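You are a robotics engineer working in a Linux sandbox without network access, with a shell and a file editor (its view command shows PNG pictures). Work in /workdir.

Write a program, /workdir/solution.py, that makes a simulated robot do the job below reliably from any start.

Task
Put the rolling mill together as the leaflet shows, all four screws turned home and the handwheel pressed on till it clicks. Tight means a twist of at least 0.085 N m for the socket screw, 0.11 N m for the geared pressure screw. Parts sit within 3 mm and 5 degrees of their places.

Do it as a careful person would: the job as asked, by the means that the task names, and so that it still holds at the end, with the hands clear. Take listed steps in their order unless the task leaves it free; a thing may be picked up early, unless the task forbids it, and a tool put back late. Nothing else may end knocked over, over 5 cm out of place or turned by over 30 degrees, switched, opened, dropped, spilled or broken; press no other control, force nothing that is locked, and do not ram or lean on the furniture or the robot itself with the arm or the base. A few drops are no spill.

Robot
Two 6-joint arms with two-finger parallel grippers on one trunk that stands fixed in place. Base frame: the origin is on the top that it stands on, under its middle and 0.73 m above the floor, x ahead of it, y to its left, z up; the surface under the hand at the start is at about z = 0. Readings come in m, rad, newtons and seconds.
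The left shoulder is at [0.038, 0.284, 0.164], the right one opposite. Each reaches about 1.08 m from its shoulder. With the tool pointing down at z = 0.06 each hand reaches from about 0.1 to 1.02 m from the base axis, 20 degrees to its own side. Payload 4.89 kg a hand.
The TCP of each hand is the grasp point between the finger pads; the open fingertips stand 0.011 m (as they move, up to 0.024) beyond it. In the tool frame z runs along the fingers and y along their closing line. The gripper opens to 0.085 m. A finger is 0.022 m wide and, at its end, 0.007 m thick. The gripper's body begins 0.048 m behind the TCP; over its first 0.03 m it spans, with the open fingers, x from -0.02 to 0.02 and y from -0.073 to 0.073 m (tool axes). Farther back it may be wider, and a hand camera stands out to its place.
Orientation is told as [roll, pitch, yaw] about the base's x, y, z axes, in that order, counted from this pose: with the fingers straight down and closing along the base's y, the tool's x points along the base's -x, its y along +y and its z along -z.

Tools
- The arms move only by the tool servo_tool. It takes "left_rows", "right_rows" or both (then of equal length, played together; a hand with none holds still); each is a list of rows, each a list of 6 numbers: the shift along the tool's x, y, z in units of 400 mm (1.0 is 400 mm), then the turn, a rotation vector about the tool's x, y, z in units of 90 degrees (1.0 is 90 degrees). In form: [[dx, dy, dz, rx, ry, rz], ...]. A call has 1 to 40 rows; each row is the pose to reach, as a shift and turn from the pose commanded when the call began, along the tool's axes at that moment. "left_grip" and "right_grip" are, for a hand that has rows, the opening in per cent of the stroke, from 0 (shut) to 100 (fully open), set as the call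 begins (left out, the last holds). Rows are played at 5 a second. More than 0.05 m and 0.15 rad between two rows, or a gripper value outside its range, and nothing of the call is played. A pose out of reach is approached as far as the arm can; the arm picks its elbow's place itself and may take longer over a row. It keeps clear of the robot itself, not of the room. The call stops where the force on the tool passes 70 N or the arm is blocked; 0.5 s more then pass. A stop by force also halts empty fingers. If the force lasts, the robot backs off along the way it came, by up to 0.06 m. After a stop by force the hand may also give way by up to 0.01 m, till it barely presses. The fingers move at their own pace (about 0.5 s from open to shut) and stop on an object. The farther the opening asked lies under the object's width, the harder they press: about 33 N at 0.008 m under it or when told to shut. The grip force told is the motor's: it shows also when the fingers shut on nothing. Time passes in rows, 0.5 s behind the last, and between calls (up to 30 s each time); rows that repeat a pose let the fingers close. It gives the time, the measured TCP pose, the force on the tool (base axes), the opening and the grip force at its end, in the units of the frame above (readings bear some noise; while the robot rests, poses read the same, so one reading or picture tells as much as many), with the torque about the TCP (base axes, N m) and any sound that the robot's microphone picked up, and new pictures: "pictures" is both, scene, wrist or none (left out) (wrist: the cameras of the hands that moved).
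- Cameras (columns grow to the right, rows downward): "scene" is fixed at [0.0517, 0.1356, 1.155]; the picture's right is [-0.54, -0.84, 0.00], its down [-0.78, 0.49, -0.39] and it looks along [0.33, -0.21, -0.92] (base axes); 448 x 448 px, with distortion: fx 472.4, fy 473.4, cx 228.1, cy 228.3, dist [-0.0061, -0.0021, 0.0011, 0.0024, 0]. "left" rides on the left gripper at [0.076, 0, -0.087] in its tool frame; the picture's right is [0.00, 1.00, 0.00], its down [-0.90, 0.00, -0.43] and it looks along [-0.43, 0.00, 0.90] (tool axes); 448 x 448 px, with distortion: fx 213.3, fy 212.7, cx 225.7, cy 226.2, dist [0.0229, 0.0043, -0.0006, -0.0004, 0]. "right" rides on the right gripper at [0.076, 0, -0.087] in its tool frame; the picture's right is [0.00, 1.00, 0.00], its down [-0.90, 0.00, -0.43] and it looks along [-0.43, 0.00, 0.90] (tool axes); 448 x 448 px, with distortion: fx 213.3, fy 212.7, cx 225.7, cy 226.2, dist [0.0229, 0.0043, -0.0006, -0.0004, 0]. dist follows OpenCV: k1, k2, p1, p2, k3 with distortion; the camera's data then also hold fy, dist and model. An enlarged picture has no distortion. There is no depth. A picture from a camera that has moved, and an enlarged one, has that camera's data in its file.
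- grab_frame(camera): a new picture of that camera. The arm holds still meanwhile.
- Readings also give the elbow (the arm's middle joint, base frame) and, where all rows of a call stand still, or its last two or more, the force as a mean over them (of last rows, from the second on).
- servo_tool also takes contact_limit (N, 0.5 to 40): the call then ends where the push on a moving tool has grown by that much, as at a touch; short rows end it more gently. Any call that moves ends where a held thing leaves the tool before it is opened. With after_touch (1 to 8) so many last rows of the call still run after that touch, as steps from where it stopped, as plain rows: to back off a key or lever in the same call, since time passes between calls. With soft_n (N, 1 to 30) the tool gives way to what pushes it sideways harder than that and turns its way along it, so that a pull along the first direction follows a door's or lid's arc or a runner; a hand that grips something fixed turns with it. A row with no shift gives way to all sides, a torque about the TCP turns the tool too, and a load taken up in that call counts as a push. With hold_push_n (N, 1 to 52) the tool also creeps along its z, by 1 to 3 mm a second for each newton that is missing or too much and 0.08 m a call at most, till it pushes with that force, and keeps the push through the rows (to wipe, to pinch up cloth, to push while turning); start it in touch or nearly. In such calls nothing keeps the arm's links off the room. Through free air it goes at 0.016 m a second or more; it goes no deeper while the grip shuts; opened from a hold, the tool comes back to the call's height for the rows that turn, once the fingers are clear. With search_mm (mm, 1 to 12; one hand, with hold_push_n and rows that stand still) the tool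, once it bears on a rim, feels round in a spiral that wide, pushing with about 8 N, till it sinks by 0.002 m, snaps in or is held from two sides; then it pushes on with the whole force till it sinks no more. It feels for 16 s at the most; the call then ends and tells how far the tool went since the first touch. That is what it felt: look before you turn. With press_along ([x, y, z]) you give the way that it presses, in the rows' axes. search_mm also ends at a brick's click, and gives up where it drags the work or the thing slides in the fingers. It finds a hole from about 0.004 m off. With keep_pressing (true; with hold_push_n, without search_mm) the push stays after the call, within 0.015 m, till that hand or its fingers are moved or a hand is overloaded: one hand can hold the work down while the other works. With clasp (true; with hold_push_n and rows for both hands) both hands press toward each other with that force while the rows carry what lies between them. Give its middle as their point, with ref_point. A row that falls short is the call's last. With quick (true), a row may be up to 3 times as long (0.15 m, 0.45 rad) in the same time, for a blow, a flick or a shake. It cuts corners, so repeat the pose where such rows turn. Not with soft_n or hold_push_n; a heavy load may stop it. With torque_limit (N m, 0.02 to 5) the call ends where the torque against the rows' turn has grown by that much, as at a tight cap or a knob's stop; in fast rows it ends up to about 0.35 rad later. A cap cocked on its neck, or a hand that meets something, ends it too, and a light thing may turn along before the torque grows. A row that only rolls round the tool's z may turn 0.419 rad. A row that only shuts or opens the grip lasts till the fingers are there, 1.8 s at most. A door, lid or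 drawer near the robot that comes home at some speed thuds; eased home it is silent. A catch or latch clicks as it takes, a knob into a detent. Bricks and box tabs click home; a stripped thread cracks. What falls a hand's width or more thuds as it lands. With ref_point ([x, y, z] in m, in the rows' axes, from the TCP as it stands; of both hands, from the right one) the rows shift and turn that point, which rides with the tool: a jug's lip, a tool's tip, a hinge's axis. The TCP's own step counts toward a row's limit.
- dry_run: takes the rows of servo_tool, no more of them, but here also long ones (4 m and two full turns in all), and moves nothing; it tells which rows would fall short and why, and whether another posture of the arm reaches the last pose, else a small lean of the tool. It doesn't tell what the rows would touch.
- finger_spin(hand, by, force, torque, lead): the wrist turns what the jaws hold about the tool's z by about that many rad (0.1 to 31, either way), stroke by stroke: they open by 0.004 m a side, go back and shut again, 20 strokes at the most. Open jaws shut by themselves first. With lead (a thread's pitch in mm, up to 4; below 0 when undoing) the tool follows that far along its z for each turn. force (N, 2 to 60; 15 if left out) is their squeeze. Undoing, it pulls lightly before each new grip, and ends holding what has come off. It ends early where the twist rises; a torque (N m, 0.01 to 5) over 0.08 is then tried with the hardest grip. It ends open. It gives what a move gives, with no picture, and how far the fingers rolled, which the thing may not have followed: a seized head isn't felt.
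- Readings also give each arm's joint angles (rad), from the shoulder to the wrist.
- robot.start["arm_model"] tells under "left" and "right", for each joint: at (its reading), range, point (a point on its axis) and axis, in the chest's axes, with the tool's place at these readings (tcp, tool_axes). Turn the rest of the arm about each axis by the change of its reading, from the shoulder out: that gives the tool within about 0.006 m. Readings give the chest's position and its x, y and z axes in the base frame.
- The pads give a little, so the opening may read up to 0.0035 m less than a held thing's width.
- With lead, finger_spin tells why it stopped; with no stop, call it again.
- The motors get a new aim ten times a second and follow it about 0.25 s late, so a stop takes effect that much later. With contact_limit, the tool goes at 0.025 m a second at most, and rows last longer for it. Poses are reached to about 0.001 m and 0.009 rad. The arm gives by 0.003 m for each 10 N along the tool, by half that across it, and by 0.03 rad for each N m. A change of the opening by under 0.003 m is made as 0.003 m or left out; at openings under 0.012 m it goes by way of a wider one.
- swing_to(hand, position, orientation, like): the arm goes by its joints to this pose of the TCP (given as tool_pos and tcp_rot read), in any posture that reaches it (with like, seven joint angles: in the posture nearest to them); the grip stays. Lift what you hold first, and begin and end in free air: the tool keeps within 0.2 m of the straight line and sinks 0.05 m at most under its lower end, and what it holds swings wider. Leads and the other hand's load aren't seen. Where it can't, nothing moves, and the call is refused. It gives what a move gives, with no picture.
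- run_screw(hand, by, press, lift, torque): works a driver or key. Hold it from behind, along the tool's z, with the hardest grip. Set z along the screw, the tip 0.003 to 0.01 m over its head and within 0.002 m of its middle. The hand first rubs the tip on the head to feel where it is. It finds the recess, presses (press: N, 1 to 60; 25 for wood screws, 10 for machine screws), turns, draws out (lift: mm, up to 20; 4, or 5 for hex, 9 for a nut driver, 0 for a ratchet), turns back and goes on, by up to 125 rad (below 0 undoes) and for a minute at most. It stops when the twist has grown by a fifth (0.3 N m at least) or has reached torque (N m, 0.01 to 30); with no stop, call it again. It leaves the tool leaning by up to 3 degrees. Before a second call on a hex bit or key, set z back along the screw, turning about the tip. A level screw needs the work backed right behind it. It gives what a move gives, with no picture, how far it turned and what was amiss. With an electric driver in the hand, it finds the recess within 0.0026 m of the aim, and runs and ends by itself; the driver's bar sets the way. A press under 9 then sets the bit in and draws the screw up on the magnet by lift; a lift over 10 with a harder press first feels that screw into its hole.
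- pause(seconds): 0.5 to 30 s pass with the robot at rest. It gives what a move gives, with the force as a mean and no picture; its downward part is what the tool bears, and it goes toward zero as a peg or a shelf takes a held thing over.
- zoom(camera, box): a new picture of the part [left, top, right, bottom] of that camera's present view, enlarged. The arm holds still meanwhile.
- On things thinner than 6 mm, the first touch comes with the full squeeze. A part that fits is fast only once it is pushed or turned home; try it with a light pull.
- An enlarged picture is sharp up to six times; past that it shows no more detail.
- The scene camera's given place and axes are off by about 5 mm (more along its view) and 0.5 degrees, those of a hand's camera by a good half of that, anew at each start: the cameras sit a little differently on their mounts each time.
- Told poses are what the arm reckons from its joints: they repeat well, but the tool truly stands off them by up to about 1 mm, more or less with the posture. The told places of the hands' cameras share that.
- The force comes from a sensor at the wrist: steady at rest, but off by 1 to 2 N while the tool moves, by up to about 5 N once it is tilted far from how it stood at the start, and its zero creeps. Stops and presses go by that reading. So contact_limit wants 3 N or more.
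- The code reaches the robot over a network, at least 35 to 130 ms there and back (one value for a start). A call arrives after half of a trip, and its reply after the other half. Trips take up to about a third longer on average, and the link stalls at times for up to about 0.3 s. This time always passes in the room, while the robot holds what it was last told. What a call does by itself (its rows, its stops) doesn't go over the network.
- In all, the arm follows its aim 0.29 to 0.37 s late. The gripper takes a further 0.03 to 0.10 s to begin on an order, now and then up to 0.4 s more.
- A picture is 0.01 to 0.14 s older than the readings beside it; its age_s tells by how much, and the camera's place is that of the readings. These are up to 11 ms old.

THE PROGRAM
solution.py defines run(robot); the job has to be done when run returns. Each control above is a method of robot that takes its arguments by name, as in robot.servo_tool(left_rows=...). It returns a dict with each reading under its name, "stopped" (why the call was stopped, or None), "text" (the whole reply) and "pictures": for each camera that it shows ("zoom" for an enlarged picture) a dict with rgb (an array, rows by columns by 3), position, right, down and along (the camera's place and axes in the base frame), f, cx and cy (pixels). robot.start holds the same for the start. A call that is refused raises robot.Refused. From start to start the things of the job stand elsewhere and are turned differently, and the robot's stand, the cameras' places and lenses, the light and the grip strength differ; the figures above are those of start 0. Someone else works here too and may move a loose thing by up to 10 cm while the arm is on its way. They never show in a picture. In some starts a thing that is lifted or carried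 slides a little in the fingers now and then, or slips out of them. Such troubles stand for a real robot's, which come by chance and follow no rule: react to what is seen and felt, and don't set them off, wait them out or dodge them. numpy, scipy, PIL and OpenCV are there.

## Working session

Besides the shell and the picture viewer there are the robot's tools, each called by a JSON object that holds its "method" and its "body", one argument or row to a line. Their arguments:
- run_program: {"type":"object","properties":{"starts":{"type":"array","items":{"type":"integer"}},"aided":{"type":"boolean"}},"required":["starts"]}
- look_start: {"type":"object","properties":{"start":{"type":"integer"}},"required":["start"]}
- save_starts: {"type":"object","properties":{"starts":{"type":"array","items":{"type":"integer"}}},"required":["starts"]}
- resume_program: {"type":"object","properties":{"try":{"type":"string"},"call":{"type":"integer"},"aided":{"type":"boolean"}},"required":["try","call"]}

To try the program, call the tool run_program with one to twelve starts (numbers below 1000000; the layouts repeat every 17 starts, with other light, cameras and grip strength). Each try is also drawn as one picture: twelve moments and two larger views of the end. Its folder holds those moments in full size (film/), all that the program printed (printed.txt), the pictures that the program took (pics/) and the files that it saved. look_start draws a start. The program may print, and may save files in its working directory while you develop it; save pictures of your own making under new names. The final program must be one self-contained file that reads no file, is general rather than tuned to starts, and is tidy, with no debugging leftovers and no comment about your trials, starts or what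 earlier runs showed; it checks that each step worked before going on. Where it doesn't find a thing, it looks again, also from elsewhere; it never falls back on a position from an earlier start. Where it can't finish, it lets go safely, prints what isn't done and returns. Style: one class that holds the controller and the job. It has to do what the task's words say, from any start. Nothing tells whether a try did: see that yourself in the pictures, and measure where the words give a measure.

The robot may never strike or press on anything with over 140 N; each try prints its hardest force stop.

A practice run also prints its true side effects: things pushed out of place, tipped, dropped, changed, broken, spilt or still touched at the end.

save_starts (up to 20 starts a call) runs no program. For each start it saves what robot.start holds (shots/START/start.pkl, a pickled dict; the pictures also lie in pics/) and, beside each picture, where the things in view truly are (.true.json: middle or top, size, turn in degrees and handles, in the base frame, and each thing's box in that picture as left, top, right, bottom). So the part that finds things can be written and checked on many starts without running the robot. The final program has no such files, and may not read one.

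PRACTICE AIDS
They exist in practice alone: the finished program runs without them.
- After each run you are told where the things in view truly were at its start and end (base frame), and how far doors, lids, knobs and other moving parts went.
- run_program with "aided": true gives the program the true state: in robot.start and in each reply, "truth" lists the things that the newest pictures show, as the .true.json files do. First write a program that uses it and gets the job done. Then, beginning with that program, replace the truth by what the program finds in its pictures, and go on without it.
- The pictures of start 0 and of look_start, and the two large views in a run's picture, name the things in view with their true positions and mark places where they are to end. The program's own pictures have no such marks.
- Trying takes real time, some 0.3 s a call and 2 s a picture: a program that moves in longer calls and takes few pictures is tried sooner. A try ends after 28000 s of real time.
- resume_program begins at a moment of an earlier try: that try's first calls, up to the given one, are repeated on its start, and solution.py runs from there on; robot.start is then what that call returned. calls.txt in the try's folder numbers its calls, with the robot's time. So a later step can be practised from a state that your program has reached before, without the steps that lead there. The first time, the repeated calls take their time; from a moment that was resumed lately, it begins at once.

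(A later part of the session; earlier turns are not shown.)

```bash
cd /workdir && ls && cat build.sh && cat tools/cfg.json && wc -l src/* && ls foot tools
```

```text
build.sh
data
foot
lg.sh
pics
runs
shots
solution.py
src
start0
tools
v
#!/bin/bash
# build.sh FOOTER  -> solution.py
cd /workdir; cat src/[0-9]*.py > solution.py; cat "$1" >> solution.py; python -c "
import importlib.util as u; s=u.spec_from_file_location('s','/workdir/solution.py'); m=u.module_from_spec(s); s.loader.exec_module(m)"
{}
   223 src/10_geom.py
   130 src/15_pictures.py
   150 src/20_arm.py
   291 src/30_parts.py
   226 src/35_finding.py
   122 src/40_posing.py
   186 src/50_control.py
    89 src/60_look.py
   120 src/62_close.py
   177 src/65_survey.py
   333 src/70_handle.py
   125 src/75_drive.py
   133 src/80_job.py
  2305 total
foot:
a.py
b.py
carry.py
dabmap.py
full.py
mix.py
slip.py
sock.py
survey.py

tools:
__pycache__
base0.py
cfg.json
crop.py
det.py
det2.sh
dettest.py
dev.py
ed.py
exload.py
exshow.py
extest.py
kin.py
mc.py
mc2.sh
meas.py
mock.py
mock2.sh
mont.py
off.py
plan2.sh
plantest.py
showlog.py
spot.py
surv.py
why.py
why2.py
```

```bash
cd /workdir && cat src/80_job.py
```

```text
    # ------------------------------------------------------------ the job

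    def fetch(self, name, seat):
        """Takes a part of this kind in a grasp that can bring it to the seat, by way of a free place if need be."""
        plans = [(self.plan(part, seat), part) for part in self.named(name, "loose")]
        parts = [part for _, part in sorted(plans, key=lambda plan: plan[0].cost if plan[0] else 99)]
        for freeing, part in itertools.product((False, True), parts):
            for _ in range(5):
                chosen = self.take(part, seat)
                if chosen and chosen.put is None:
                    return part, chosen
                if chosen:
                    self.put_down(chosen.put)
                elif not (freeing and (self.clear_round(part, seat) or self.slide_out(part))):
                    break
        self.barred = {hand: [] for hand in HANDS}
        raise RuntimeError(f"the fingers find no hold on the {name}")

    def clear_round(self, part, seat):
        """Moves a loose neighbour that keeps the fingers from the part to a free place; tells whether there was one."""
        near = [t for t in self.things if t is not part and t.state == "loose" and t.kind.axis != "y"
                and norm(middle(t) - middle(part)) < t.kind.radius + 0.12]
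        near.sort(key=lambda t: norm((middle(t) - middle(part))[:2]) - t.kind.radius)
        everything = self.things
        for count, other in enumerate(near[:3], 1):
            self.things = [t for t in everything if not any(t is gone for gone in near[:count])]
            helps, self.things = self.choose(part, seat), everything
            if helps and (chosen := self.take(other, None)):
                self.put_down(chosen.put)
                return True
        return False

    def mount(self, name, seat):
        """Brings a part of this kind to the seat and lets go of it there."""
        part, chosen = self.fetch(name, seat)
        hand = chosen.hand
        self.insert(part, seat, chosen)
        self.let_go(self.held.width + 8.5)
        part.state = "mounted"
        self.set_frame(self.frame.pose)
        away = -self.aims[hand][:3, 2] if name == "wheel" else Z
        self.glide(hand, shift(*away * 0.03) @ self.aims[hand], 10)
        self.glide(hand, shift(*away * 0.04) @ self.aims[hand])
        return part

    def on_seat(self, name, seat):
        """The part that is at this seat already, or None."""
        for part in self.named(name, "loose", "mounted"):
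            way, place = self.way_in(part.kind), self.frame.pose @ seat
            off = middle(part) - apply(place, part.kind.centre)
            aside = off - way * np.clip(off @ way, 0, (part.kind.proud + 4) * MM)
            if norm(aside) < 0.004 and difference(part.kind, part.pose, shift(*off) @ place) < 0.025:
                if part.state == "loose":
                    part.state, part.seat, part.hand = "mounted", seat, self.hand_for(middle(part))
                return part
        return None

    def fasten(self, part):
        """Makes sure that a part sits on its seat, turning or pressing it home where it has to be."""
        name, proud = part.kind.name, part.kind.proud
        if not self.stands_within(part, 2.2 + 3 * (proud > 0) + proud + 6 * (name == "wheel")):
            part.state = "lost"
            raise RuntimeError(f"the {name} is not on its seat")
        if part.kind.thread and not (self.drive(part) and self.stands_within(part, 2.2)):
            raise RuntimeError(f"the {name} is not turned home")
        if name == "wheel":
            self.press_wheel(part)
            if not (self.stands_within(part, 2.2) and self.clicked):
                raise RuntimeError("the wheel has not clicked on")
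        if name == "bridge":
            self.things = [t for t in self.things if t is not part]
            self.frame.kind = KINDS["bridged frame"]

    def recover(self):
        """After a mishap: lifts the hands clear and puts back what is held."""
        for hand in HANDS:
            self.aims[hand] = self.tool(hand)
            if self.tool(hand)[2, 3] < 0.25:
                self.glide(hand, shift(z=0.03) @ self.aims[hand], 15)
        if self.held:
            self.barred[self.held.hand].append(self.held.taken.tool)
            self.put_down(self.held.taken)

    def step(self, name, seat):
        """One step of the leaflet, tried again after a mishap."""
        trouble, self.clicked = None, False
        self.barred = {hand: [] for hand in HANDS}
        for _ in range(8):
            try:
                if trouble:
                    self.recover()
                for part in self.things:
                    if part.state == "lost" and (part.kind.name == name or part.hand):
                        self.search(part)
                return self.fasten(self.on_seat(name, seat) or self.mount(name, seat))
            except (RuntimeError, self.robot.Refused) as error:
                self.report(error)
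                if "not to be found" in str(error) and str(error) == str(trouble):
                    break
                trouble = error
        raise RuntimeError(str(trouble))

    def report(self, trouble):
        print("trying again:", trouble)

    def withdraw(self):
        """Lets go of what is still held, on whatever lies below it, and parks the hands."""
        if self.held:
            with contextlib.suppress(RuntimeError, self.robot.Refused):
                self.recover()
        if self.held:
            hand = self.held.hand
            with contextlib.suppress(RuntimeError):
                self.glide(hand, shift(z=self.table - self.tool(hand)[2, 3]) @ self.tool(hand), 4)
                self.let_go(self.held.width + 10)
            self.glide(hand, self.aims[hand] @ shift(z=-0.06), 10)
        for hand in HANDS:
            with contextlib.suppress(RuntimeError, self.robot.Refused):
                self.travel(hand, min(PARKING[hand], key=lambda place: apart(self.tool(hand), place)))

    def assemble(self):
        """The whole job, in the leaflet's order."""
        done = 0
        try:
            self.survey()
            for name, seat in LEAFLET_ORDER:
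                self.step(name, seat)
                done += 1
        except (RuntimeError, self.robot.Refused) as error:
            print(f"Stopped: {error}. Not fitted: {', '.join(name for name, _ in LEAFLET_ORDER[done:])}.")
        else:
            print("The rolling mill is put together.")
        self.withdraw()
```

```bash
cd /workdir && cat tools/mock2.sh && cat foot/full.py && cat foot/sock.py && cat tools/dev.py && nproc && free -g
```

```text
export OMP_NUM_THREADS=1 OPENBLAS_NUM_THREADS=1 OPENCV_FOR_THREADS_NUM=1; A=(); B=(); i=0
for k in "$@"; do if ((i++%2)); then B+=($k); else A+=($k); fi; done
python /workdir/tools/mock.py ${A[@]} > /tmp/o1 2>&1 & python /workdir/tools/mock.py ${B[@]} > /tmp/o2 2>&1; wait; cat /tmp/o1 /tmp/o2 | sort -n -s


def run(robot):
    import sys, traceback, json
    sys.path.insert(0, '/workdir/tools')
    import dev
    cfg = json.load(open('/workdir/tools/cfg.json'))
    m = dev.attach(globals())(robot, cfg.get('ck'))
    k = 0
    try:
        if not cfg.get('ck'):
            m.survey(); m.next = 0; m.checkpoint('0')
        for k in range(m.next, cfg.get('last', 16)):
            m.log('STEP', k, LEAFLET_ORDER[k][0])
            m.step(*LEAFLET_ORDER[k]); m.next = k + 1; m.checkpoint(str(k + 1))
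        m.withdraw(); m.log('DONE'); print('done', getattr(m, 'troubles', 0))
    except Exception as e:
        traceback.print_exc(file=m.logf); print('failed', k, str(e)[:80])


def run(robot):
    import sys, traceback, json
    sys.path.insert(0, '/workdir/tools')
    import dev
    m = dev.attach(globals())(robot)
    ok = 0
    try:
        m.survey(); m.next = 0; m.checkpoint('0')
        def fake(name, seat):
            part, chosen = m.fetch(name, seat)
            m.log('FETCHED')
            m.aim(chosen.hand) if False else None
            m.put_down(chosen); part.state = 'fixed'
            return part
        m.mount = fake; m.fasten = lambda p: None; m.on_seat = lambda *a: None
        for k in (10, 11):
            m.log('STEP', k)
            m.step(*LEAFLET_ORDER[k]); ok += 1
    except Exception as e:
        traceback.print_exc(file=m.logf); print('failed', str(e)[:80])
    print('fetched', ok, 'troubles', getattr(m, 'troubles', 0))
    try:
        hand = 'left' if m.frame.pose[1, 3] > -0.3 else 'right'
        m.fingers(hand, 0)
        P = shift(0.66, 0.2 * MIRROR[hand][1, 1], 0.36) @ turn('y', -1.1) @ DOWN
        if m.travel(hand, P):
            r = m.glide(hand, shift(0.16) @ P, 3)
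            tip = apply(m.tool(hand), gripper(0).points)[:, 0].max()
            m.log('WALL', r, tip, m.wall + 0.01, m.frame.pose[0, 3]); print('wall', r, round(tip, 4), round(m.wall + 0.01, 4))
            m.glide(hand, P)
    except Exception as e:
        traceback.print_exc(file=m.logf)
"""development harness: logging, checkpoints, truth. Not part of the final program."""
import os,sys,pickle,time,json,traceback
import numpy as np, cv2
from PIL import Image
np.set_printoptions(precision=2,suppress=True,linewidth=200)
def attach(G):
    Base=G['RollingMill']; KINDS=G['KINDS']; untwist=G['untwist']; inv=np.linalg.inv; Record=G['Record']
    U=np.array([1000]*3+[180/np.pi]*3)
    def f6(P): return np.array2string(untwist(P)*U,precision=2,separator=' ')
    G['f6']=f6
    class Counted:
        truth=None
        def __init__(s,r,n=0): s._r=r; s.n=n; s.start=r.start; s.Refused=r.Refused
        def __getattr__(s,k):
            f=getattr(s._r,k)
            def g(**kw):
                s.n+=1; s.last=f(**kw)
                if s.last.get('truth'): s.truth=s.last['truth']
                return s.last
            return g
    class Pk(pickle.Pickler):
        def persistent_id(s,o):
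            for k,v in KINDS.items():
                if o is v: return k
            if type(o) is Record and hasattr(o,'looks'): return ('pic',{k:v for k,v in vars(o).items() if k in('pose','f','centre','camera','hand')})
    class Up(pickle.Unpickler):
        def persistent_load(s,k): return KINDS[k] if isinstance(k,str) else Record(**k[1])
    class Dev(Base):
        verbose=True; nv=0
        def __init__(s,robot,resume=None):
            s.logf=open('log.txt','w',buffering=1); s.t0=time.time(); os.makedirs('v',exist_ok=True)
            if resume:
                s.__dict__.update(Up(open(resume,'rb')).load()); s.robot=Counted(robot,s.ncall); s.readings.update(robot.start)
            else: super().__init__(Counted(robot))
        def log(s,*a): print(f"[{s.robot.n} t{s.readings['t']:.0f} r{time.time()-s.t0:.0f}]",*a,file=s.logf)
        def checkpoint(s,name):
            s.ncall=s.robot.n
            d={k:v for k,v in s.__dict__.items() if k not in('robot','logf','t0','fits')}
            d['readings']={k:v for k,v in s.readings.items() if k!='pictures'}
            Pk(open(f'ck_{name}.pkl','wb')).dump(d); s.log('CHECKPOINT',name)
        def call(s,control,**kw):
            r=super().call(control,**kw)
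            h=kw.get('hand') or ('left' if 'left_rows' in kw else 'right')
            if control!='servo_tool' or r['stopped'] or 'hold_push_n' in kw or 'sound' in r['text'] or 'click' in r['text'] or h+'_grip' in kw:
                extra={k:v for k,v in r.items() if not k.startswith(('left','right','chest')) and k not in('text','pictures','t','truth') and not k.startswith(('stopped in','hardest','stops so')) and v}
                if 'as much as was asked' in str(r['stopped']): extra['stopped']='touch'
                s.log(' call',control,h,{k:v for k,v in kw.items() if 'rows' not in k and k!='hand'},'w%.1f'%s.width(h),'g%.0f'%r.get(h+'_grasp_force',0),'F',np.array(r[h+'_ft_force']),'T',np.array(r[h+'_torque']),extra)
            return r
        def glide(s,hand,goal,limit=None,stride=0.02):
            d=np.linalg.norm(s.tool(hand)[:3,3]-goal[:3,3])*1000
            ok=super().glide(hand,goal,limit,stride)
            if s.verbose: s.log(' glide %.1f'%d,limit,ok,'err',f6(inv(goal)@s.tool(hand)),'F',np.array(s.readings[hand+'_ft_force']))
            return ok
        def shortfall(s,hand,path):
            r=super().shortfall(hand,path)
            if r: s.log('  dry',hand,str(r)[:130])
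            return r
        def travel(s,hand,goal,then=()):
            ok=super().travel(hand,goal,then)
            if s.verbose or not ok: s.log(' travel',hand,goal[:3,3]*1000,ok,'err',f6(inv(goal)@s.tool(hand)) if ok else '')
            return ok
        def draw(s,thing,pose,pics,tag):
            ims=[]
            for pic in pics:
                if pic.free is not None: continue
                im=pic.rgb.copy(); sh=thing.kind.shape; i=G['showing'](sh,pose,pic)
                for x,y in G['project'](pic,G['apply'](pose,sh.points[i])): cv2.circle(im,(int(x*16),int(y*16)),14,(255,0,255),-1,cv2.LINE_AA,4)
                cv2.putText(im,f'{s.robot.n} {thing.kind.name} {tag}',(4,16),0,0.55,(255,255,0),1,cv2.LINE_AA); ims.append(im)
            s.nv+=1
            for k,im in enumerate(ims): Image.fromarray(im).save(f'v/{s.robot.n:04d}_{s.nv:03d}{"abcdefghij"[k%10]}.jpg',quality=90)
        def match(s,thing,pics,sigma,reaches=(12,6,3),axes=np.eye(3),starts=(np.eye(4),)):
            pose,score=super().match(thing,pics,sigma,reaches,axes,starts)
            if s.quiet: return pose,score
            A=np.eye(4); A[:3,:3]=axes; A[:3,3]=G['middle'](thing)
            s.log(' match',thing.kind.name,len(pics),'score %.2f'%score,'at',G['apply'](pose,thing.kind.centre)*1000,'moved',f6(inv(A)@pose@inv(thing.pose)@A))
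            s.draw(thing,pose,pics,'%.2f'%score)
            return pose,score
        def calibrate(s,hand):
            v,s.verbose=s.verbose,False
            pics=super().calibrate(hand); s.verbose=v
            s.log('calib',hand,len(pics),f6(s.cameras[hand].error),'frame',f6(s.frame.pose),np.array([G['agreement'](s.frame.kind.shape,s.frame.pose,[p]) for p in pics]))
            return pics
        def grip(s,part,c):
            s.log('grip',part.kind.name,c.hand,'cost %.2f'%c.cost,'open',c.opening,'tool z',c.tool[:3,2],'at',c.tool[:3,3]*1000)
            return super().grip(part,c)
        def feel_ground(s,hand,tool,opening):
            r=super().feel_ground(hand,tool,opening); s.log('GROUND %.2f'%(r[2,3]*1000)); return r
        def insert(s,part,seat,c):
            super().insert(part,seat,c); s.log('inserted',part.kind.name)
        def report(s,e):
            s.log('TROUBLE',e); s.troubles=getattr(s,'troubles',0)+1
            if not isinstance(e,RuntimeError): traceback.print_exc(file=s.logf)
        def height_over_seat(s,hand,part):
            r=super().height_over_seat(hand,part); s.log('height',part.kind.name,np.array(r),s.true_near(part)); return r
        def prepare(s,pics):
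            pickle.dump([{k:v for k,v in vars(p).items() if k in('rgb','told','pose','f','centre','covers','free','camera','hand','own')} for p in pics],open(f'pics_{s.robot.n}.pkl','wb'))
            return super().prepare(pics)
        def find(s,kd,pics,c,*a):
            f=super().find(kd,pics,c,*a); s.log('find',kd.name,[(round(float(t.score),2),*(G['middle'](t)*1000).round().astype(int).tolist()) for t in f[:c+1]]); return f
        def true_near(s,thing):
            c=G['middle'](thing); L=[(np.linalg.norm(np.array(t.get('middle',t.get('centre',[9,9,9])))-c),t) for t in s.robot.truth or [] if thing.kind.name.split()[-1] in t['name']]
            if not L: return ''
            d,t=min(L,key=lambda x:x[0]); return 'true off %s'%((np.array(t.get('middle',t.get('centre')))-c)*1000)
        def dump(s,tag,part,pics):
            name=lambda k: k.name if k.name!='clutter' else tuple(2000*k.bulk.halves[0,:2])
            pickle.dump(dict(pics=[{k:v for k,v in vars(p).items() if k in('rgb','told','pose','f','centre','covers','free','hand','own')}|dict(covers=[]) for p in pics],
                part=[t is part for t in s.things].index(True),things=[(name(t.kind),t.pose,t.state) for t in s.things],table=s.table,shade={h:c.shade for h,c in s.cameras.items()},
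                frames={h:c.frame for h,c in s.cameras.items()},truth=s.robot.truth),open(f'{tag}_{s.robot.n:04d}.pkl','wb'))
        def examine(s,hand,part,pics):
            s.dump('ex',part,pics); s.fits=[]; s.quiet=True
            try: r=super().examine(hand,part,pics)
            finally: s.quiet=False
            s.cover(part,pics); s.draw(part,part.pose,pics[-2:],'examined')
            s.log('examined',part.kind.name,r,G['middle'](part)*1000,'up',part.pose[2,:3],s.true_near(part),' '.join('%.2f/%.0f(%.0f)'%(f.score,f.merit,1000*G['difference'](part.kind,f.pose,part.pose)) for f in sorted(s.fits,key=lambda f:-f.merit)[:4])); return r
        quiet=False; fits=[]
        def laid_on(s,part,pose,pics):
            q,s.quiet=s.quiet,True; r=super().laid_on(part,pose,pics); s.quiet=q; s.fits=s.fits+[r]; return r
        def note_clues(s,hand,part,pics,centre):
            if not s.quiet: s.dump('mill',part,pics)
            return super().note_clues(hand,part,pics,centre)
        def search(s,part):
            s.log('SEARCH',part.kind.name,G['middle'](part)*1000,s.true_near(part)); return super().search(part)
        def put_down(s,put):
            s.log('put down',put.tool[:3,3]*1000,'z',put.tool[:3,2]); return super().put_down(put)
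        def roll(s,hand,angle,step,start=None,**o):
            a=G['heading'](s.tool(hand)); r=super().roll(hand,angle,step,start,**o)
            if angle>0: s.log(' roll %.2f'%angle,o,r,'went %.2f'%((a-G['heading'](s.tool(hand)))%6.283),'F',np.array(s.readings[hand+'_ft_force']),'Tz %.3f'%s.readings[hand+'_torque'][2])
            return r
    return Dev
def start0(m,G):
    at,turn,K,Record=G['at'],G['turn'],G['KINDS'],G['Record']; d=np.radians
    def add(n,x,y,z,yaw,state='loose',post=np.eye(4)):
        t=Record(kind=K[n],pose=at(x,y,z)@turn('z',yaw)@post,state=state); m.things.append(t); return t
    m.wall=0.73; m.frame=add('frame',378,-80,0,0,'fixed'); add('rest',313.5,156,0,0.05,'fixed'); add('board',462,-295.5,0,0.017,'fixed'); add('key',464,-438,0,0.017,'fixed')
    add('leaflet',542,-117.5,0,0,'fixed'); add('leaflet',560,560,0,0,'fixed')
    for n,x,y,a in (('bearing',157,-10,-71),('bearing',642,243,86),('saddle',504,103,-78),('saddle',551,254,110),('block',248,7,166),('block',476,-30,-135)): add(n,x,y,0,d(a+90))
    add('long roller',277.5,154,31,0.05); add('short roller',349.5,158,31,0.05); add('guard',456,237,0,1.807); add('bridge',196,-94,0,1.324)
    add('geared screw',310,-74,0,0); add('geared screw',491,-154,0,0)
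    add('tee',397,-439,6,d(-169+90)); add('socket screw',216,-162.5,3,d(-60),post=turn('y',1.47)); add('socket screw',384.5,-336,9,d(69.6),post=turn('y',1.47))
    add('wheel',462,-295.5,53,0.017)
    return add
2
               total        used        free      shared  buff/cache   available
Mem:               3           0           3           0           0           3
Swap:              0           0           0
```

```bash
cd /workdir && cat src/70_handle.py
```

```text
    # ------------------------------------------------------------ choosing a grasp

    def room_along(self, world, hand, path, width):
        """The least clearance at these poses, up to 8 mm; once it is too little, the rest is not looked at."""
        room = 0.008
        for tool in path:
            if room > 0.8 * MM:
                room = min(room, self.clearance(world, hand, tool, width, enough=0.008))
        return room

    def pickings(self, world, hand, part_kind, pose, grasp):
        """The best way to take a part at this pose with this grasp, or None."""
        now, pose, options = joints(hand, self.tool(hand)), levelled(part_kind, pose), []
        for symmetry in part_kind.symmetries:
            tool = pose @ symmetry @ grasp.pose
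            over_table = tool[2, 2] < -0.3 and (gripper(grasp.width).points @ tool[2, :3]).min() + tool[2, 3] > self.table + 0.9 * MM
            q = joints(hand, tool, 0.1) if over_table else None
            if q is not None and joints(hand, tool @ shift(z=-STAND_OFF), 0.1) is not None:
                cost = grasp.cost + 3 * (1 + tool[2, 2]) + 0.1 * np.abs(q - now).max() + 4 * max(0.0, q[2] - 2.45)
                options.append((cost, tool))
        best = None
        for cost, tool in sorted(options, key=lambda o: o[0]):
            if best and best.cost <= cost:
                break
            if any(apart(tool, bad) < 0.02 for bad in self.barred[hand]):
                continue
            shut = self.clearance(world, hand, tool, grasp.width, enough=0.008)
            path = [tool @ shift(z=-d) for d in (0.0, 0.015, 0.04, 0.07, STAND_OFF)] + [shift(z=0.04) @ tool]
            for spare in (20, 12, 7):
                opening = min(grasp.width + spare, 85)
                room = min(shut, self.room_along(world, hand, path, opening)) if shut > 0.8 * MM else shut
                total = cost + 0.03 * (20 - spare) + 3 * (1 - room / 0.008) ** 2
                if room > 0.8 * MM and (not best or total < best.cost):
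                    best = Record(cost=total, hand=hand, grasp=grasp, tool=tool, opening=opening, put=None)
                if room > 0.006:
                    break
        return best

    def placings(self, world, hand, part_kind, seat, grasp):
        """The best way to bring a part held with this grasp to its seat, or None."""
        best, way = None, self.way_in(part_kind)
        for symmetry in part_kind.symmetries:
            tool = self.frame.pose @ seat @ symmetry @ grasp.pose
            q = joints(hand, tool, 0.15)
            if tool[2, 2] > -0.2 or q is None:
                continue
            cost = 2 * (1 + tool[2, 2]) - tool[2, 0] + 0.05 * abs(q[5]) + 0.3 * abs(q[4] - PI / 2) \
                + 0.3 * max(0.0, q[3] - 2.5) + 4 * max(0.0, q[2] - 2.45)
            if best and best.cost <= cost:
                continue
            short, opening = self.lowest(world, hand, tool, way, grasp.width, part_kind), grasp.width + 7
            if short is None:
                continue
            path = [shift(*way * d * MM) @ tool for d in np.linspace(short, part_kind.free + 15, 5)]
            path += [path[-1] @ shift(z=-0.05)] + [path[0] @ shift(z=-d) for d in (0.03, 0.07) if part_kind.name == "wheel"]
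            room = self.room_along(world, hand, path[1:], opening)
            cost += 0.05 * short + (1 - room / 0.008) ** 2
            if room > 1.2 * MM and (not best or cost < best.cost):
                best = Record(cost=cost, tool=tool, short=short)
        return best

    def lowest(self, world, hand, tool, way, width, part_kind):
        """How many mm short of the seat the hand has to stop to keep clear of the mill, or None."""
        first = part_kind.proud if part_kind.thread else 0.0
        for short in np.arange(first, max(first, part_kind.drop) + 0.1, 1.0):
            pose = shift(*way * short * MM) @ tool
            if all(self.clearance(world, hand, pose, w, enough=0.003) > 1.5 * MM for w in (width, width + 7)):
                return short
        return None

    def way_in(self, part_kind):
        """The direction from a part's seat back to where it comes from."""
        return self.frame.pose[:3, :3] @ (-Y if part_kind.name == "wheel" else Z)

    def plan(self, part, seat, hands=HANDS, pose=None):
        """The best hand and grasp that take the part straight to its seat, or None."""
        world, best = self.scenery(part), None
        for hand, grasp in itertools.product(hands, [g for g in part.kind.grasps if g.mounts]):
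            pick = self.pickings(world, hand, part.kind, part.pose if pose is None else pose, grasp)
            if pick and (not best or pick.cost < best.cost):
                pick.place = self.placings(world, hand, part.kind, seat, grasp)
                if pick.place:
                    pick.cost += pick.place.cost + 1.5 * (self.cameras[hand].frame is None)
                    best = pick if not best or pick.cost < best.cost else best
        return best

    def detour(self, part, seat, hands=HANDS, pose=None, below=9):
        """The best hand and grasp that set the part down on a free place from where it can be brought on, or None."""
        world, part_kind, spots = self.scenery(part), part.kind, self.free_spots(part)
        in_vain = set()
        for station in (station for station in stations(part_kind.name) if station.level < below):
            picks, options = [], []
            for hold, hand in itertools.product(station.holds, hands):
                if len(picks) == 8 or (id(hold.grasp), hand) in in_vain:
                    continue
                if pick := self.pickings(world, hand, part_kind, part.pose if pose is None else pose, hold.grasp):
                    pick.cost += hold.cost - hold.grasp.cost + 1.5 * (self.cameras[hand].frame is None)
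                    pick.offset = hold.offset
                    picks.append(pick)
                else:
                    in_vain.add((id(hold.grasp), hand))
            picks.sort(key=lambda pick: pick.cost)
            for (rank, spot), yaw in itertools.product(enumerate(spots), np.arange(8) * PI / 4):
                there = turn("z", yaw) @ station.rest
                there = shift(*spot - apply(there, part_kind.centre) * [1, 1, 0]) @ there
                for pick in picks:
                    if put := self.pickings(world, pick.hand, part_kind, there @ pick.offset, pick.grasp):
                        options.append((pick.cost + put.cost + 0.3 * rank, there, pick, put))
                        break
            for _, there, pick, pick.put in sorted(options, key=lambda o: o[0])[:16 if pose is None else 4]:
                if seat is None or (self.detour(part, seat, HANDS, there, station.level) if station.level
                                    else self.plan(part, seat, pose=there)):
                    return pick
        return None

    def choose(self, part, seat, hand=None):
        """How to take the part: straight to its seat if it has one and that can be done, by preference with this hand."""
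        hands = [[hand], [OTHER[hand]]] if hand else [HANDS]
        ways = (way(part, seat, some) for way in (self.plan, self.detour)[seat is None:] for some in hands)
        return next(filter(None, ways), None)

    def free_spots(self, part, count=3):
        """Places on the bare table near the frame with room all round, the best first."""
        grid = np.array([(x, y, self.table) for x in np.arange(0.2, 0.62, 0.02)
                         for y in self.frame.pose[1, 3] + np.arange(-0.36, 0.37, 0.02)])
        world = self.scenery(part)
        room = np.min([distances(world, grid + h * Z).min(0) - spread for h, spread in ((0, 0), (0.12, 0.03))]
                      + [[cv2.pointPolygonTest(np.float32(self.outline), spot[:2], True) for spot in grid]], axis=0)
        merit = np.minimum(room - part.kind.radius, 0.06) - 0.05 * norm(grid - self.frame.pose[:3, 3], axis=1)
        spots = []
        for spot in grid[np.argsort(-merit)][:150]:
            if all(norm(spot - s) > 0.07 for s in spots):
                spots.append(spot)
        return spots[:count]

    # ------------------------------------------------------------ taking and putting

    def take(self, part, seat):
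        """Looks at the part from close by and grips it for its way to the seat; returns how, or None."""
        pics, chosen = [], self.choose(part, seat)
        for _ in range(10):
            hand = chosen.hand if chosen else pics[0].hand if pics else self.hand_for(middle(part))
            self.use(hand)
            pics = [pic for pic in pics if pic.hand == hand]
            over = [chosen.tool @ shift(z=-STAND_OFF)] if chosen else []
            if len(pics) > 1 and (not chosen or apart(self.tool(hand), over[0]) < 0.04):
                break
            if chosen and abs(self.width(hand) - chosen.opening) > 3:
                self.fingers(hand, chosen.opening)
            self.look_round(hand, part, pics, over)
            if chosen:
                if not self.travel(hand, chosen.tool @ shift(z=-STAND_OFF), [chosen.tool, shift(z=0.04) @ chosen.tool]):
                    self.barred[hand].append(chosen.tool)
                    chosen = self.choose(part, seat, hand)
                    continue
                pics.append(self.close_up(hand, part))
            if not self.examine(hand, part, pics):
                part.state = "lost"
                raise RuntimeError(f"the {part.kind.name} is not where it was")
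            chosen = self.choose(part, seat, hand)
        else:
            chosen = None
        if chosen:
            self.grip(part, chosen)
        return chosen

    def reach_round(self, part, chosen):
        """Lowers the open fingers round the part, stepping aside where they touch a neighbour; tells whether they got there."""
        hand, tool, world = chosen.hand, chosen.tool, self.scenery(part)
        self.glide(hand, tool @ shift(z=-0.06))
        for _ in range(3):
            if self.glide(hand, tool @ shift(z=-0.004), 6):
                self.glide(hand, tool, 6, 0.002)
                return True
            self.glide(hand, self.aims[hand] @ shift(z=-0.004))
            step = max((at(*1.2 * way) for way in (X, -X, Y, -Y)),
                       key=lambda s: self.clearance(world, hand, tool @ s @ shift(z=-0.007), chosen.opening, enough=0.006))
            tool = tool @ step
            self.glide(hand, self.aims[hand] @ step, 6)
        return False

    def feel_ground(self, hand, tool, opening):
        """Touches what lies close under the fingertips and comes back as high over it as was meant; returns the shift."""
        tips, correction = apply(tool, gripper(opening).points), np.eye(4)
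        room = min((tip[2] - self.support(tip) for tip in tips if tip[2] < self.table + 0.012), default=1.0)
        if room < 0.005:
            if not self.glide(hand, shift(z=-room - 0.003) @ tool, 3, 0.001):
                correction = shift(z=np.clip(self.tool(hand)[2, 3] + room - tool[2, 3], -3 * MM, MM))
            self.glide(hand, correction @ tool)
        return correction

    def grip(self, part, chosen):
        hand, tool, width = chosen.hand, chosen.tool, chosen.grasp.width
        if abs(self.width(hand) - chosen.opening) > 3:
            self.fingers(hand, chosen.opening)
        arrived, small = self.reach_round(part, chosen), part.kind.radius < 0.02
        if arrived and small:
            correction = self.feel_ground(hand, tool, chosen.opening)
            tool, part.pose = correction @ tool, correction @ part.pose
        if arrived:
            self.fingers(hand, 0)
        # A small part may swing round as the fingers shut, which does no harm if it is only to be set down again.
        least = 3 if small and chosen.put else max(width - 4.5, 3)
        if not arrived or not least < self.width(hand) < width + 3:
            self.fingers(hand, chosen.opening)
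            self.glide(hand, self.tool(hand) @ shift(z=-STAND_OFF))
            self.barred[hand].append(tool)
            raise RuntimeError(f"the fingers missed the {part.kind.name}")
        part.hand, slip = hand, untwist(inv(self.tool(hand)) @ tool) * [1, 0, 1, 0, 1, 0]
        self.held = Record(hand=hand, part=part, grasp=chosen.grasp, width=self.width(hand), nominal=inv(tool) @ part.pose,
                           grip=twist(slip) @ inv(tool) @ part.pose, taken=chosen)
        self.glide(hand, shift(z=0.04) @ self.aims[hand], stride=0.01)

    def let_go(self, width):
        hand, self.held = self.held.hand, None
        self.fingers(hand, width)

    def put_down(self, put):
        """Sets the held part down, with the tool where it would be to take it from there."""
        hand, part = self.held.hand, self.held.part
        tool = put.tool @ self.held.nominal @ inv(self.held.grip)
        if not self.travel(hand, shift(z=0.04) @ tool, [tool]):
            raise RuntimeError(f"no way to put the {part.kind.name} down")
        if self.glide(hand, shift(z=0.003) @ tool, 5):
            self.glide(hand, shift(z=-0.002) @ tool, 3, 0.001)
        part.pose = put.tool @ self.held.nominal
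        self.let_go(put.opening)
        self.glide(hand, self.aims[hand] @ shift(z=-0.06), stride=0.01)

    def ways_out(self, part):
        """Shifts along the table that bring a hemmed-in part further into the open, the best first."""
        world, centre, spot = self.scenery(part), middle(part), self.free_spots(part, 1)[0]
        column = [[*centre[:2], self.support(centre) + height] for height in (0.025, 0.07, 0.13)]

        def openness(move):
            room = np.minimum(distances(world, column + move).min(0), self.wall - centre[0] - move[0])
            return np.minimum(room, [0.025, 0.06, 0.09]).sum() - 0.15 * norm(centre + move - spot) - 0.05 * norm(move)

        def free(move):
            return gap(gather([(part.kind.bulk, shift(*move + 0.002 * Z) @ part.pose)]), world, 0.002)

        moves = [apply(turn("z", angle), length * X) for angle in np.arange(16) * PI / 8 for length in (0.02, 0.04, 0.07)]
        least = min(free(0 * X), MM) - 0.6 * MM
        return [move for move in sorted(moves, key=openness, reverse=True) if openness(move) > openness(0 * X)
                and all(free(move * share) > least for share in np.linspace(0.1, 1, 7))]

    def touchings(self, hand, part):
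        """Poses in which the shut fingertips lie on top of the part with a level edge, the most upright first."""
        world, bulk, found = self.scenery(part), gather([(part.kind.bulk, part.pose)]), []
        spread = (bulk.points - middle(part)) * [1, 1, 0]
        lengthwise = np.linalg.svd(spread, full_matrices=False)[2][0]
        tilts = [np.eye(4)] + [turn(axis, angle) for angle in (0.35, -0.35, 0.7, -0.7, 1.0, -1.0) for axis in "xy"]
        for tilt, yaw, share in itertools.product(tilts, np.arange(12) * PI / 6, (0, 0.6, -0.6)):
            tool = turn("z", yaw) @ DOWN @ tilt
            points = apply(tool, gripper(0).points)
            edge = points[points[:, 2] < points[:, 2].min() + 0.1 * MM].mean(0)
            target = middle(part) + share * (spread @ lengthwise).max() * lengthwise
            tool = shift(*[*target[:2], bulk.points[:, 2].max() + MM] - edge) @ tool
            if joints(hand, tool, 0.15) is None or any(apart(tool, bad) < 0.02 for bad in self.barred[hand]):
                continue
            for _ in range(3):
                tool = shift(z=-gap(gather([(gripper(0), tool)]), bulk, 0.02)) @ tool
            room = self.room_along(world, hand, [tool, shift(z=0.01) @ tool] + [tool @ shift(z=-d) for d in (0.04, STAND_OFF)], 0)
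            if room > 2 * MM and gap(gather([(gripper(0), tool)]), bulk, 0.02) < MM:
                found.append((2 * (1 + tool[2, 2]) + 0.5 * abs(share) + 2 * (1 - room / 0.008) ** 2, tool))
        return [tool for _, tool in sorted(found, key=lambda f: f[0])]

    def slide_out(self, part):
        """Drags a part that the fingers can't get round into the open with their tips; tells whether they could."""
        world, moves, first = self.scenery(part), self.ways_out(part), self.hand_for(middle(part))
        for hand in (first, OTHER[first]) if moves else ():
            self.use(hand)
            for move, tool in itertools.product(moves[:12], self.touchings(hand, part)[:12]):
                over, path = shift(z=0.006) @ tool, [shift(*move * share) @ tool for share in (0.3, 0.6, 1.0)]
                if self.room_along(world, hand, path + [path[-1] @ shift(z=-0.05)], 0) < 2 * MM:
                    continue
                self.fingers(hand, 0)
                if self.travel(hand, over @ shift(z=-0.06), [over, path[-1]]):
                    self.barred[hand].append(tool)
                    touches = not (self.glide(hand, over, 4) and self.glide(hand, shift(z=-0.004) @ tool, 3, 0.001))
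                    if touches and apart(self.tool(hand), tool) < 0.007:
                        self.glide(hand, shift(z=-1.5 * MM) @ self.aims[hand])
                        start = self.aims[hand]
                        self.glide(hand, shift(*move) @ start, 12, 0.004)
                        part.pose = shift(*(self.aims[hand] - start)[:3, 3] * [1, 1, 0]) @ part.pose
                    self.glide(hand, shift(z=0.006) @ self.aims[hand] @ shift(z=-0.05))
                    return True
        return False

    def dab(self, hand, above, inside):
        """Dabs the held part at its opening, a little further aside each time; the shift at which it went in, or None."""
        way = (above - inside)[:3, 3] / norm((above - inside)[:3, 3])
        forward = cross(above[:3, 1], way)
        forward = forward / norm(forward) if norm(forward) > 0.3 else above[:3, 0]
        for along, across in DABS:
            aside = shift(*forward * along + cross(way, forward) * across)
            if not self.glide(hand, aside @ above, 6):
                break
            if self.glide(hand, aside @ inside, 4, 0.001):
                return aside
            self.glide(hand, aside @ above)
        return None

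    def insert(self, part, seat, chosen):
        """Brings the held part to its seat, or as near to it as the fingers can."""
        hand, part_kind = chosen.hand, part.kind
        way = self.way_in(part_kind)
        place = self.placings(self.scenery(), hand, part_kind, seat, chosen.grasp)
        if place is None:
            raise RuntimeError(f"no room at the seat of the {part_kind.name}")
        part.seat = inv(self.frame.pose) @ place.tool @ self.held.nominal

        def tool_at(distance):
            return shift(*way * distance * MM) @ self.frame.pose @ part.seat @ inv(self.held.grip)

        def left():
            return (self.tool(hand) - tool_at(place.short))[:3, 3] @ way / MM

        if not self.travel(hand, tool_at(part_kind.free + 15), [tool_at(place.short)]):
            raise RuntimeError(f"no way to the seat of the {part_kind.name}")
        for _ in range(3):
            self.aim(hand)
            if self.clearance(self.scenery(), hand, tool_at(place.short), self.held.width + 7, enough=0.003) < 0:
                raise RuntimeError(f"the {part_kind.name} has slid too far in the fingers")
            self.glide(hand, tool_at(part_kind.free + 8), 10)
            aside = self.dab(hand, tool_at(part_kind.entry + 2.5), tool_at(part_kind.entry - 5))
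            if aside is not None and self.glide(hand, aside @ tool_at(place.short + min(3, left())), 8):
                touches = place.short == 0 or part_kind.drop == 0
                self.glide(hand, shift(*-way * (left() + 2.5 * touches) * MM) @ self.aims[hand], 5, 0.001)
            if left() < 2.5:
                return
            self.glide(hand, shift(*way * (part_kind.free + 15 - place.short - left()) * MM) @ self.aims[hand], 20)
        raise RuntimeError(f"the {part_kind.name} does not go in")
```

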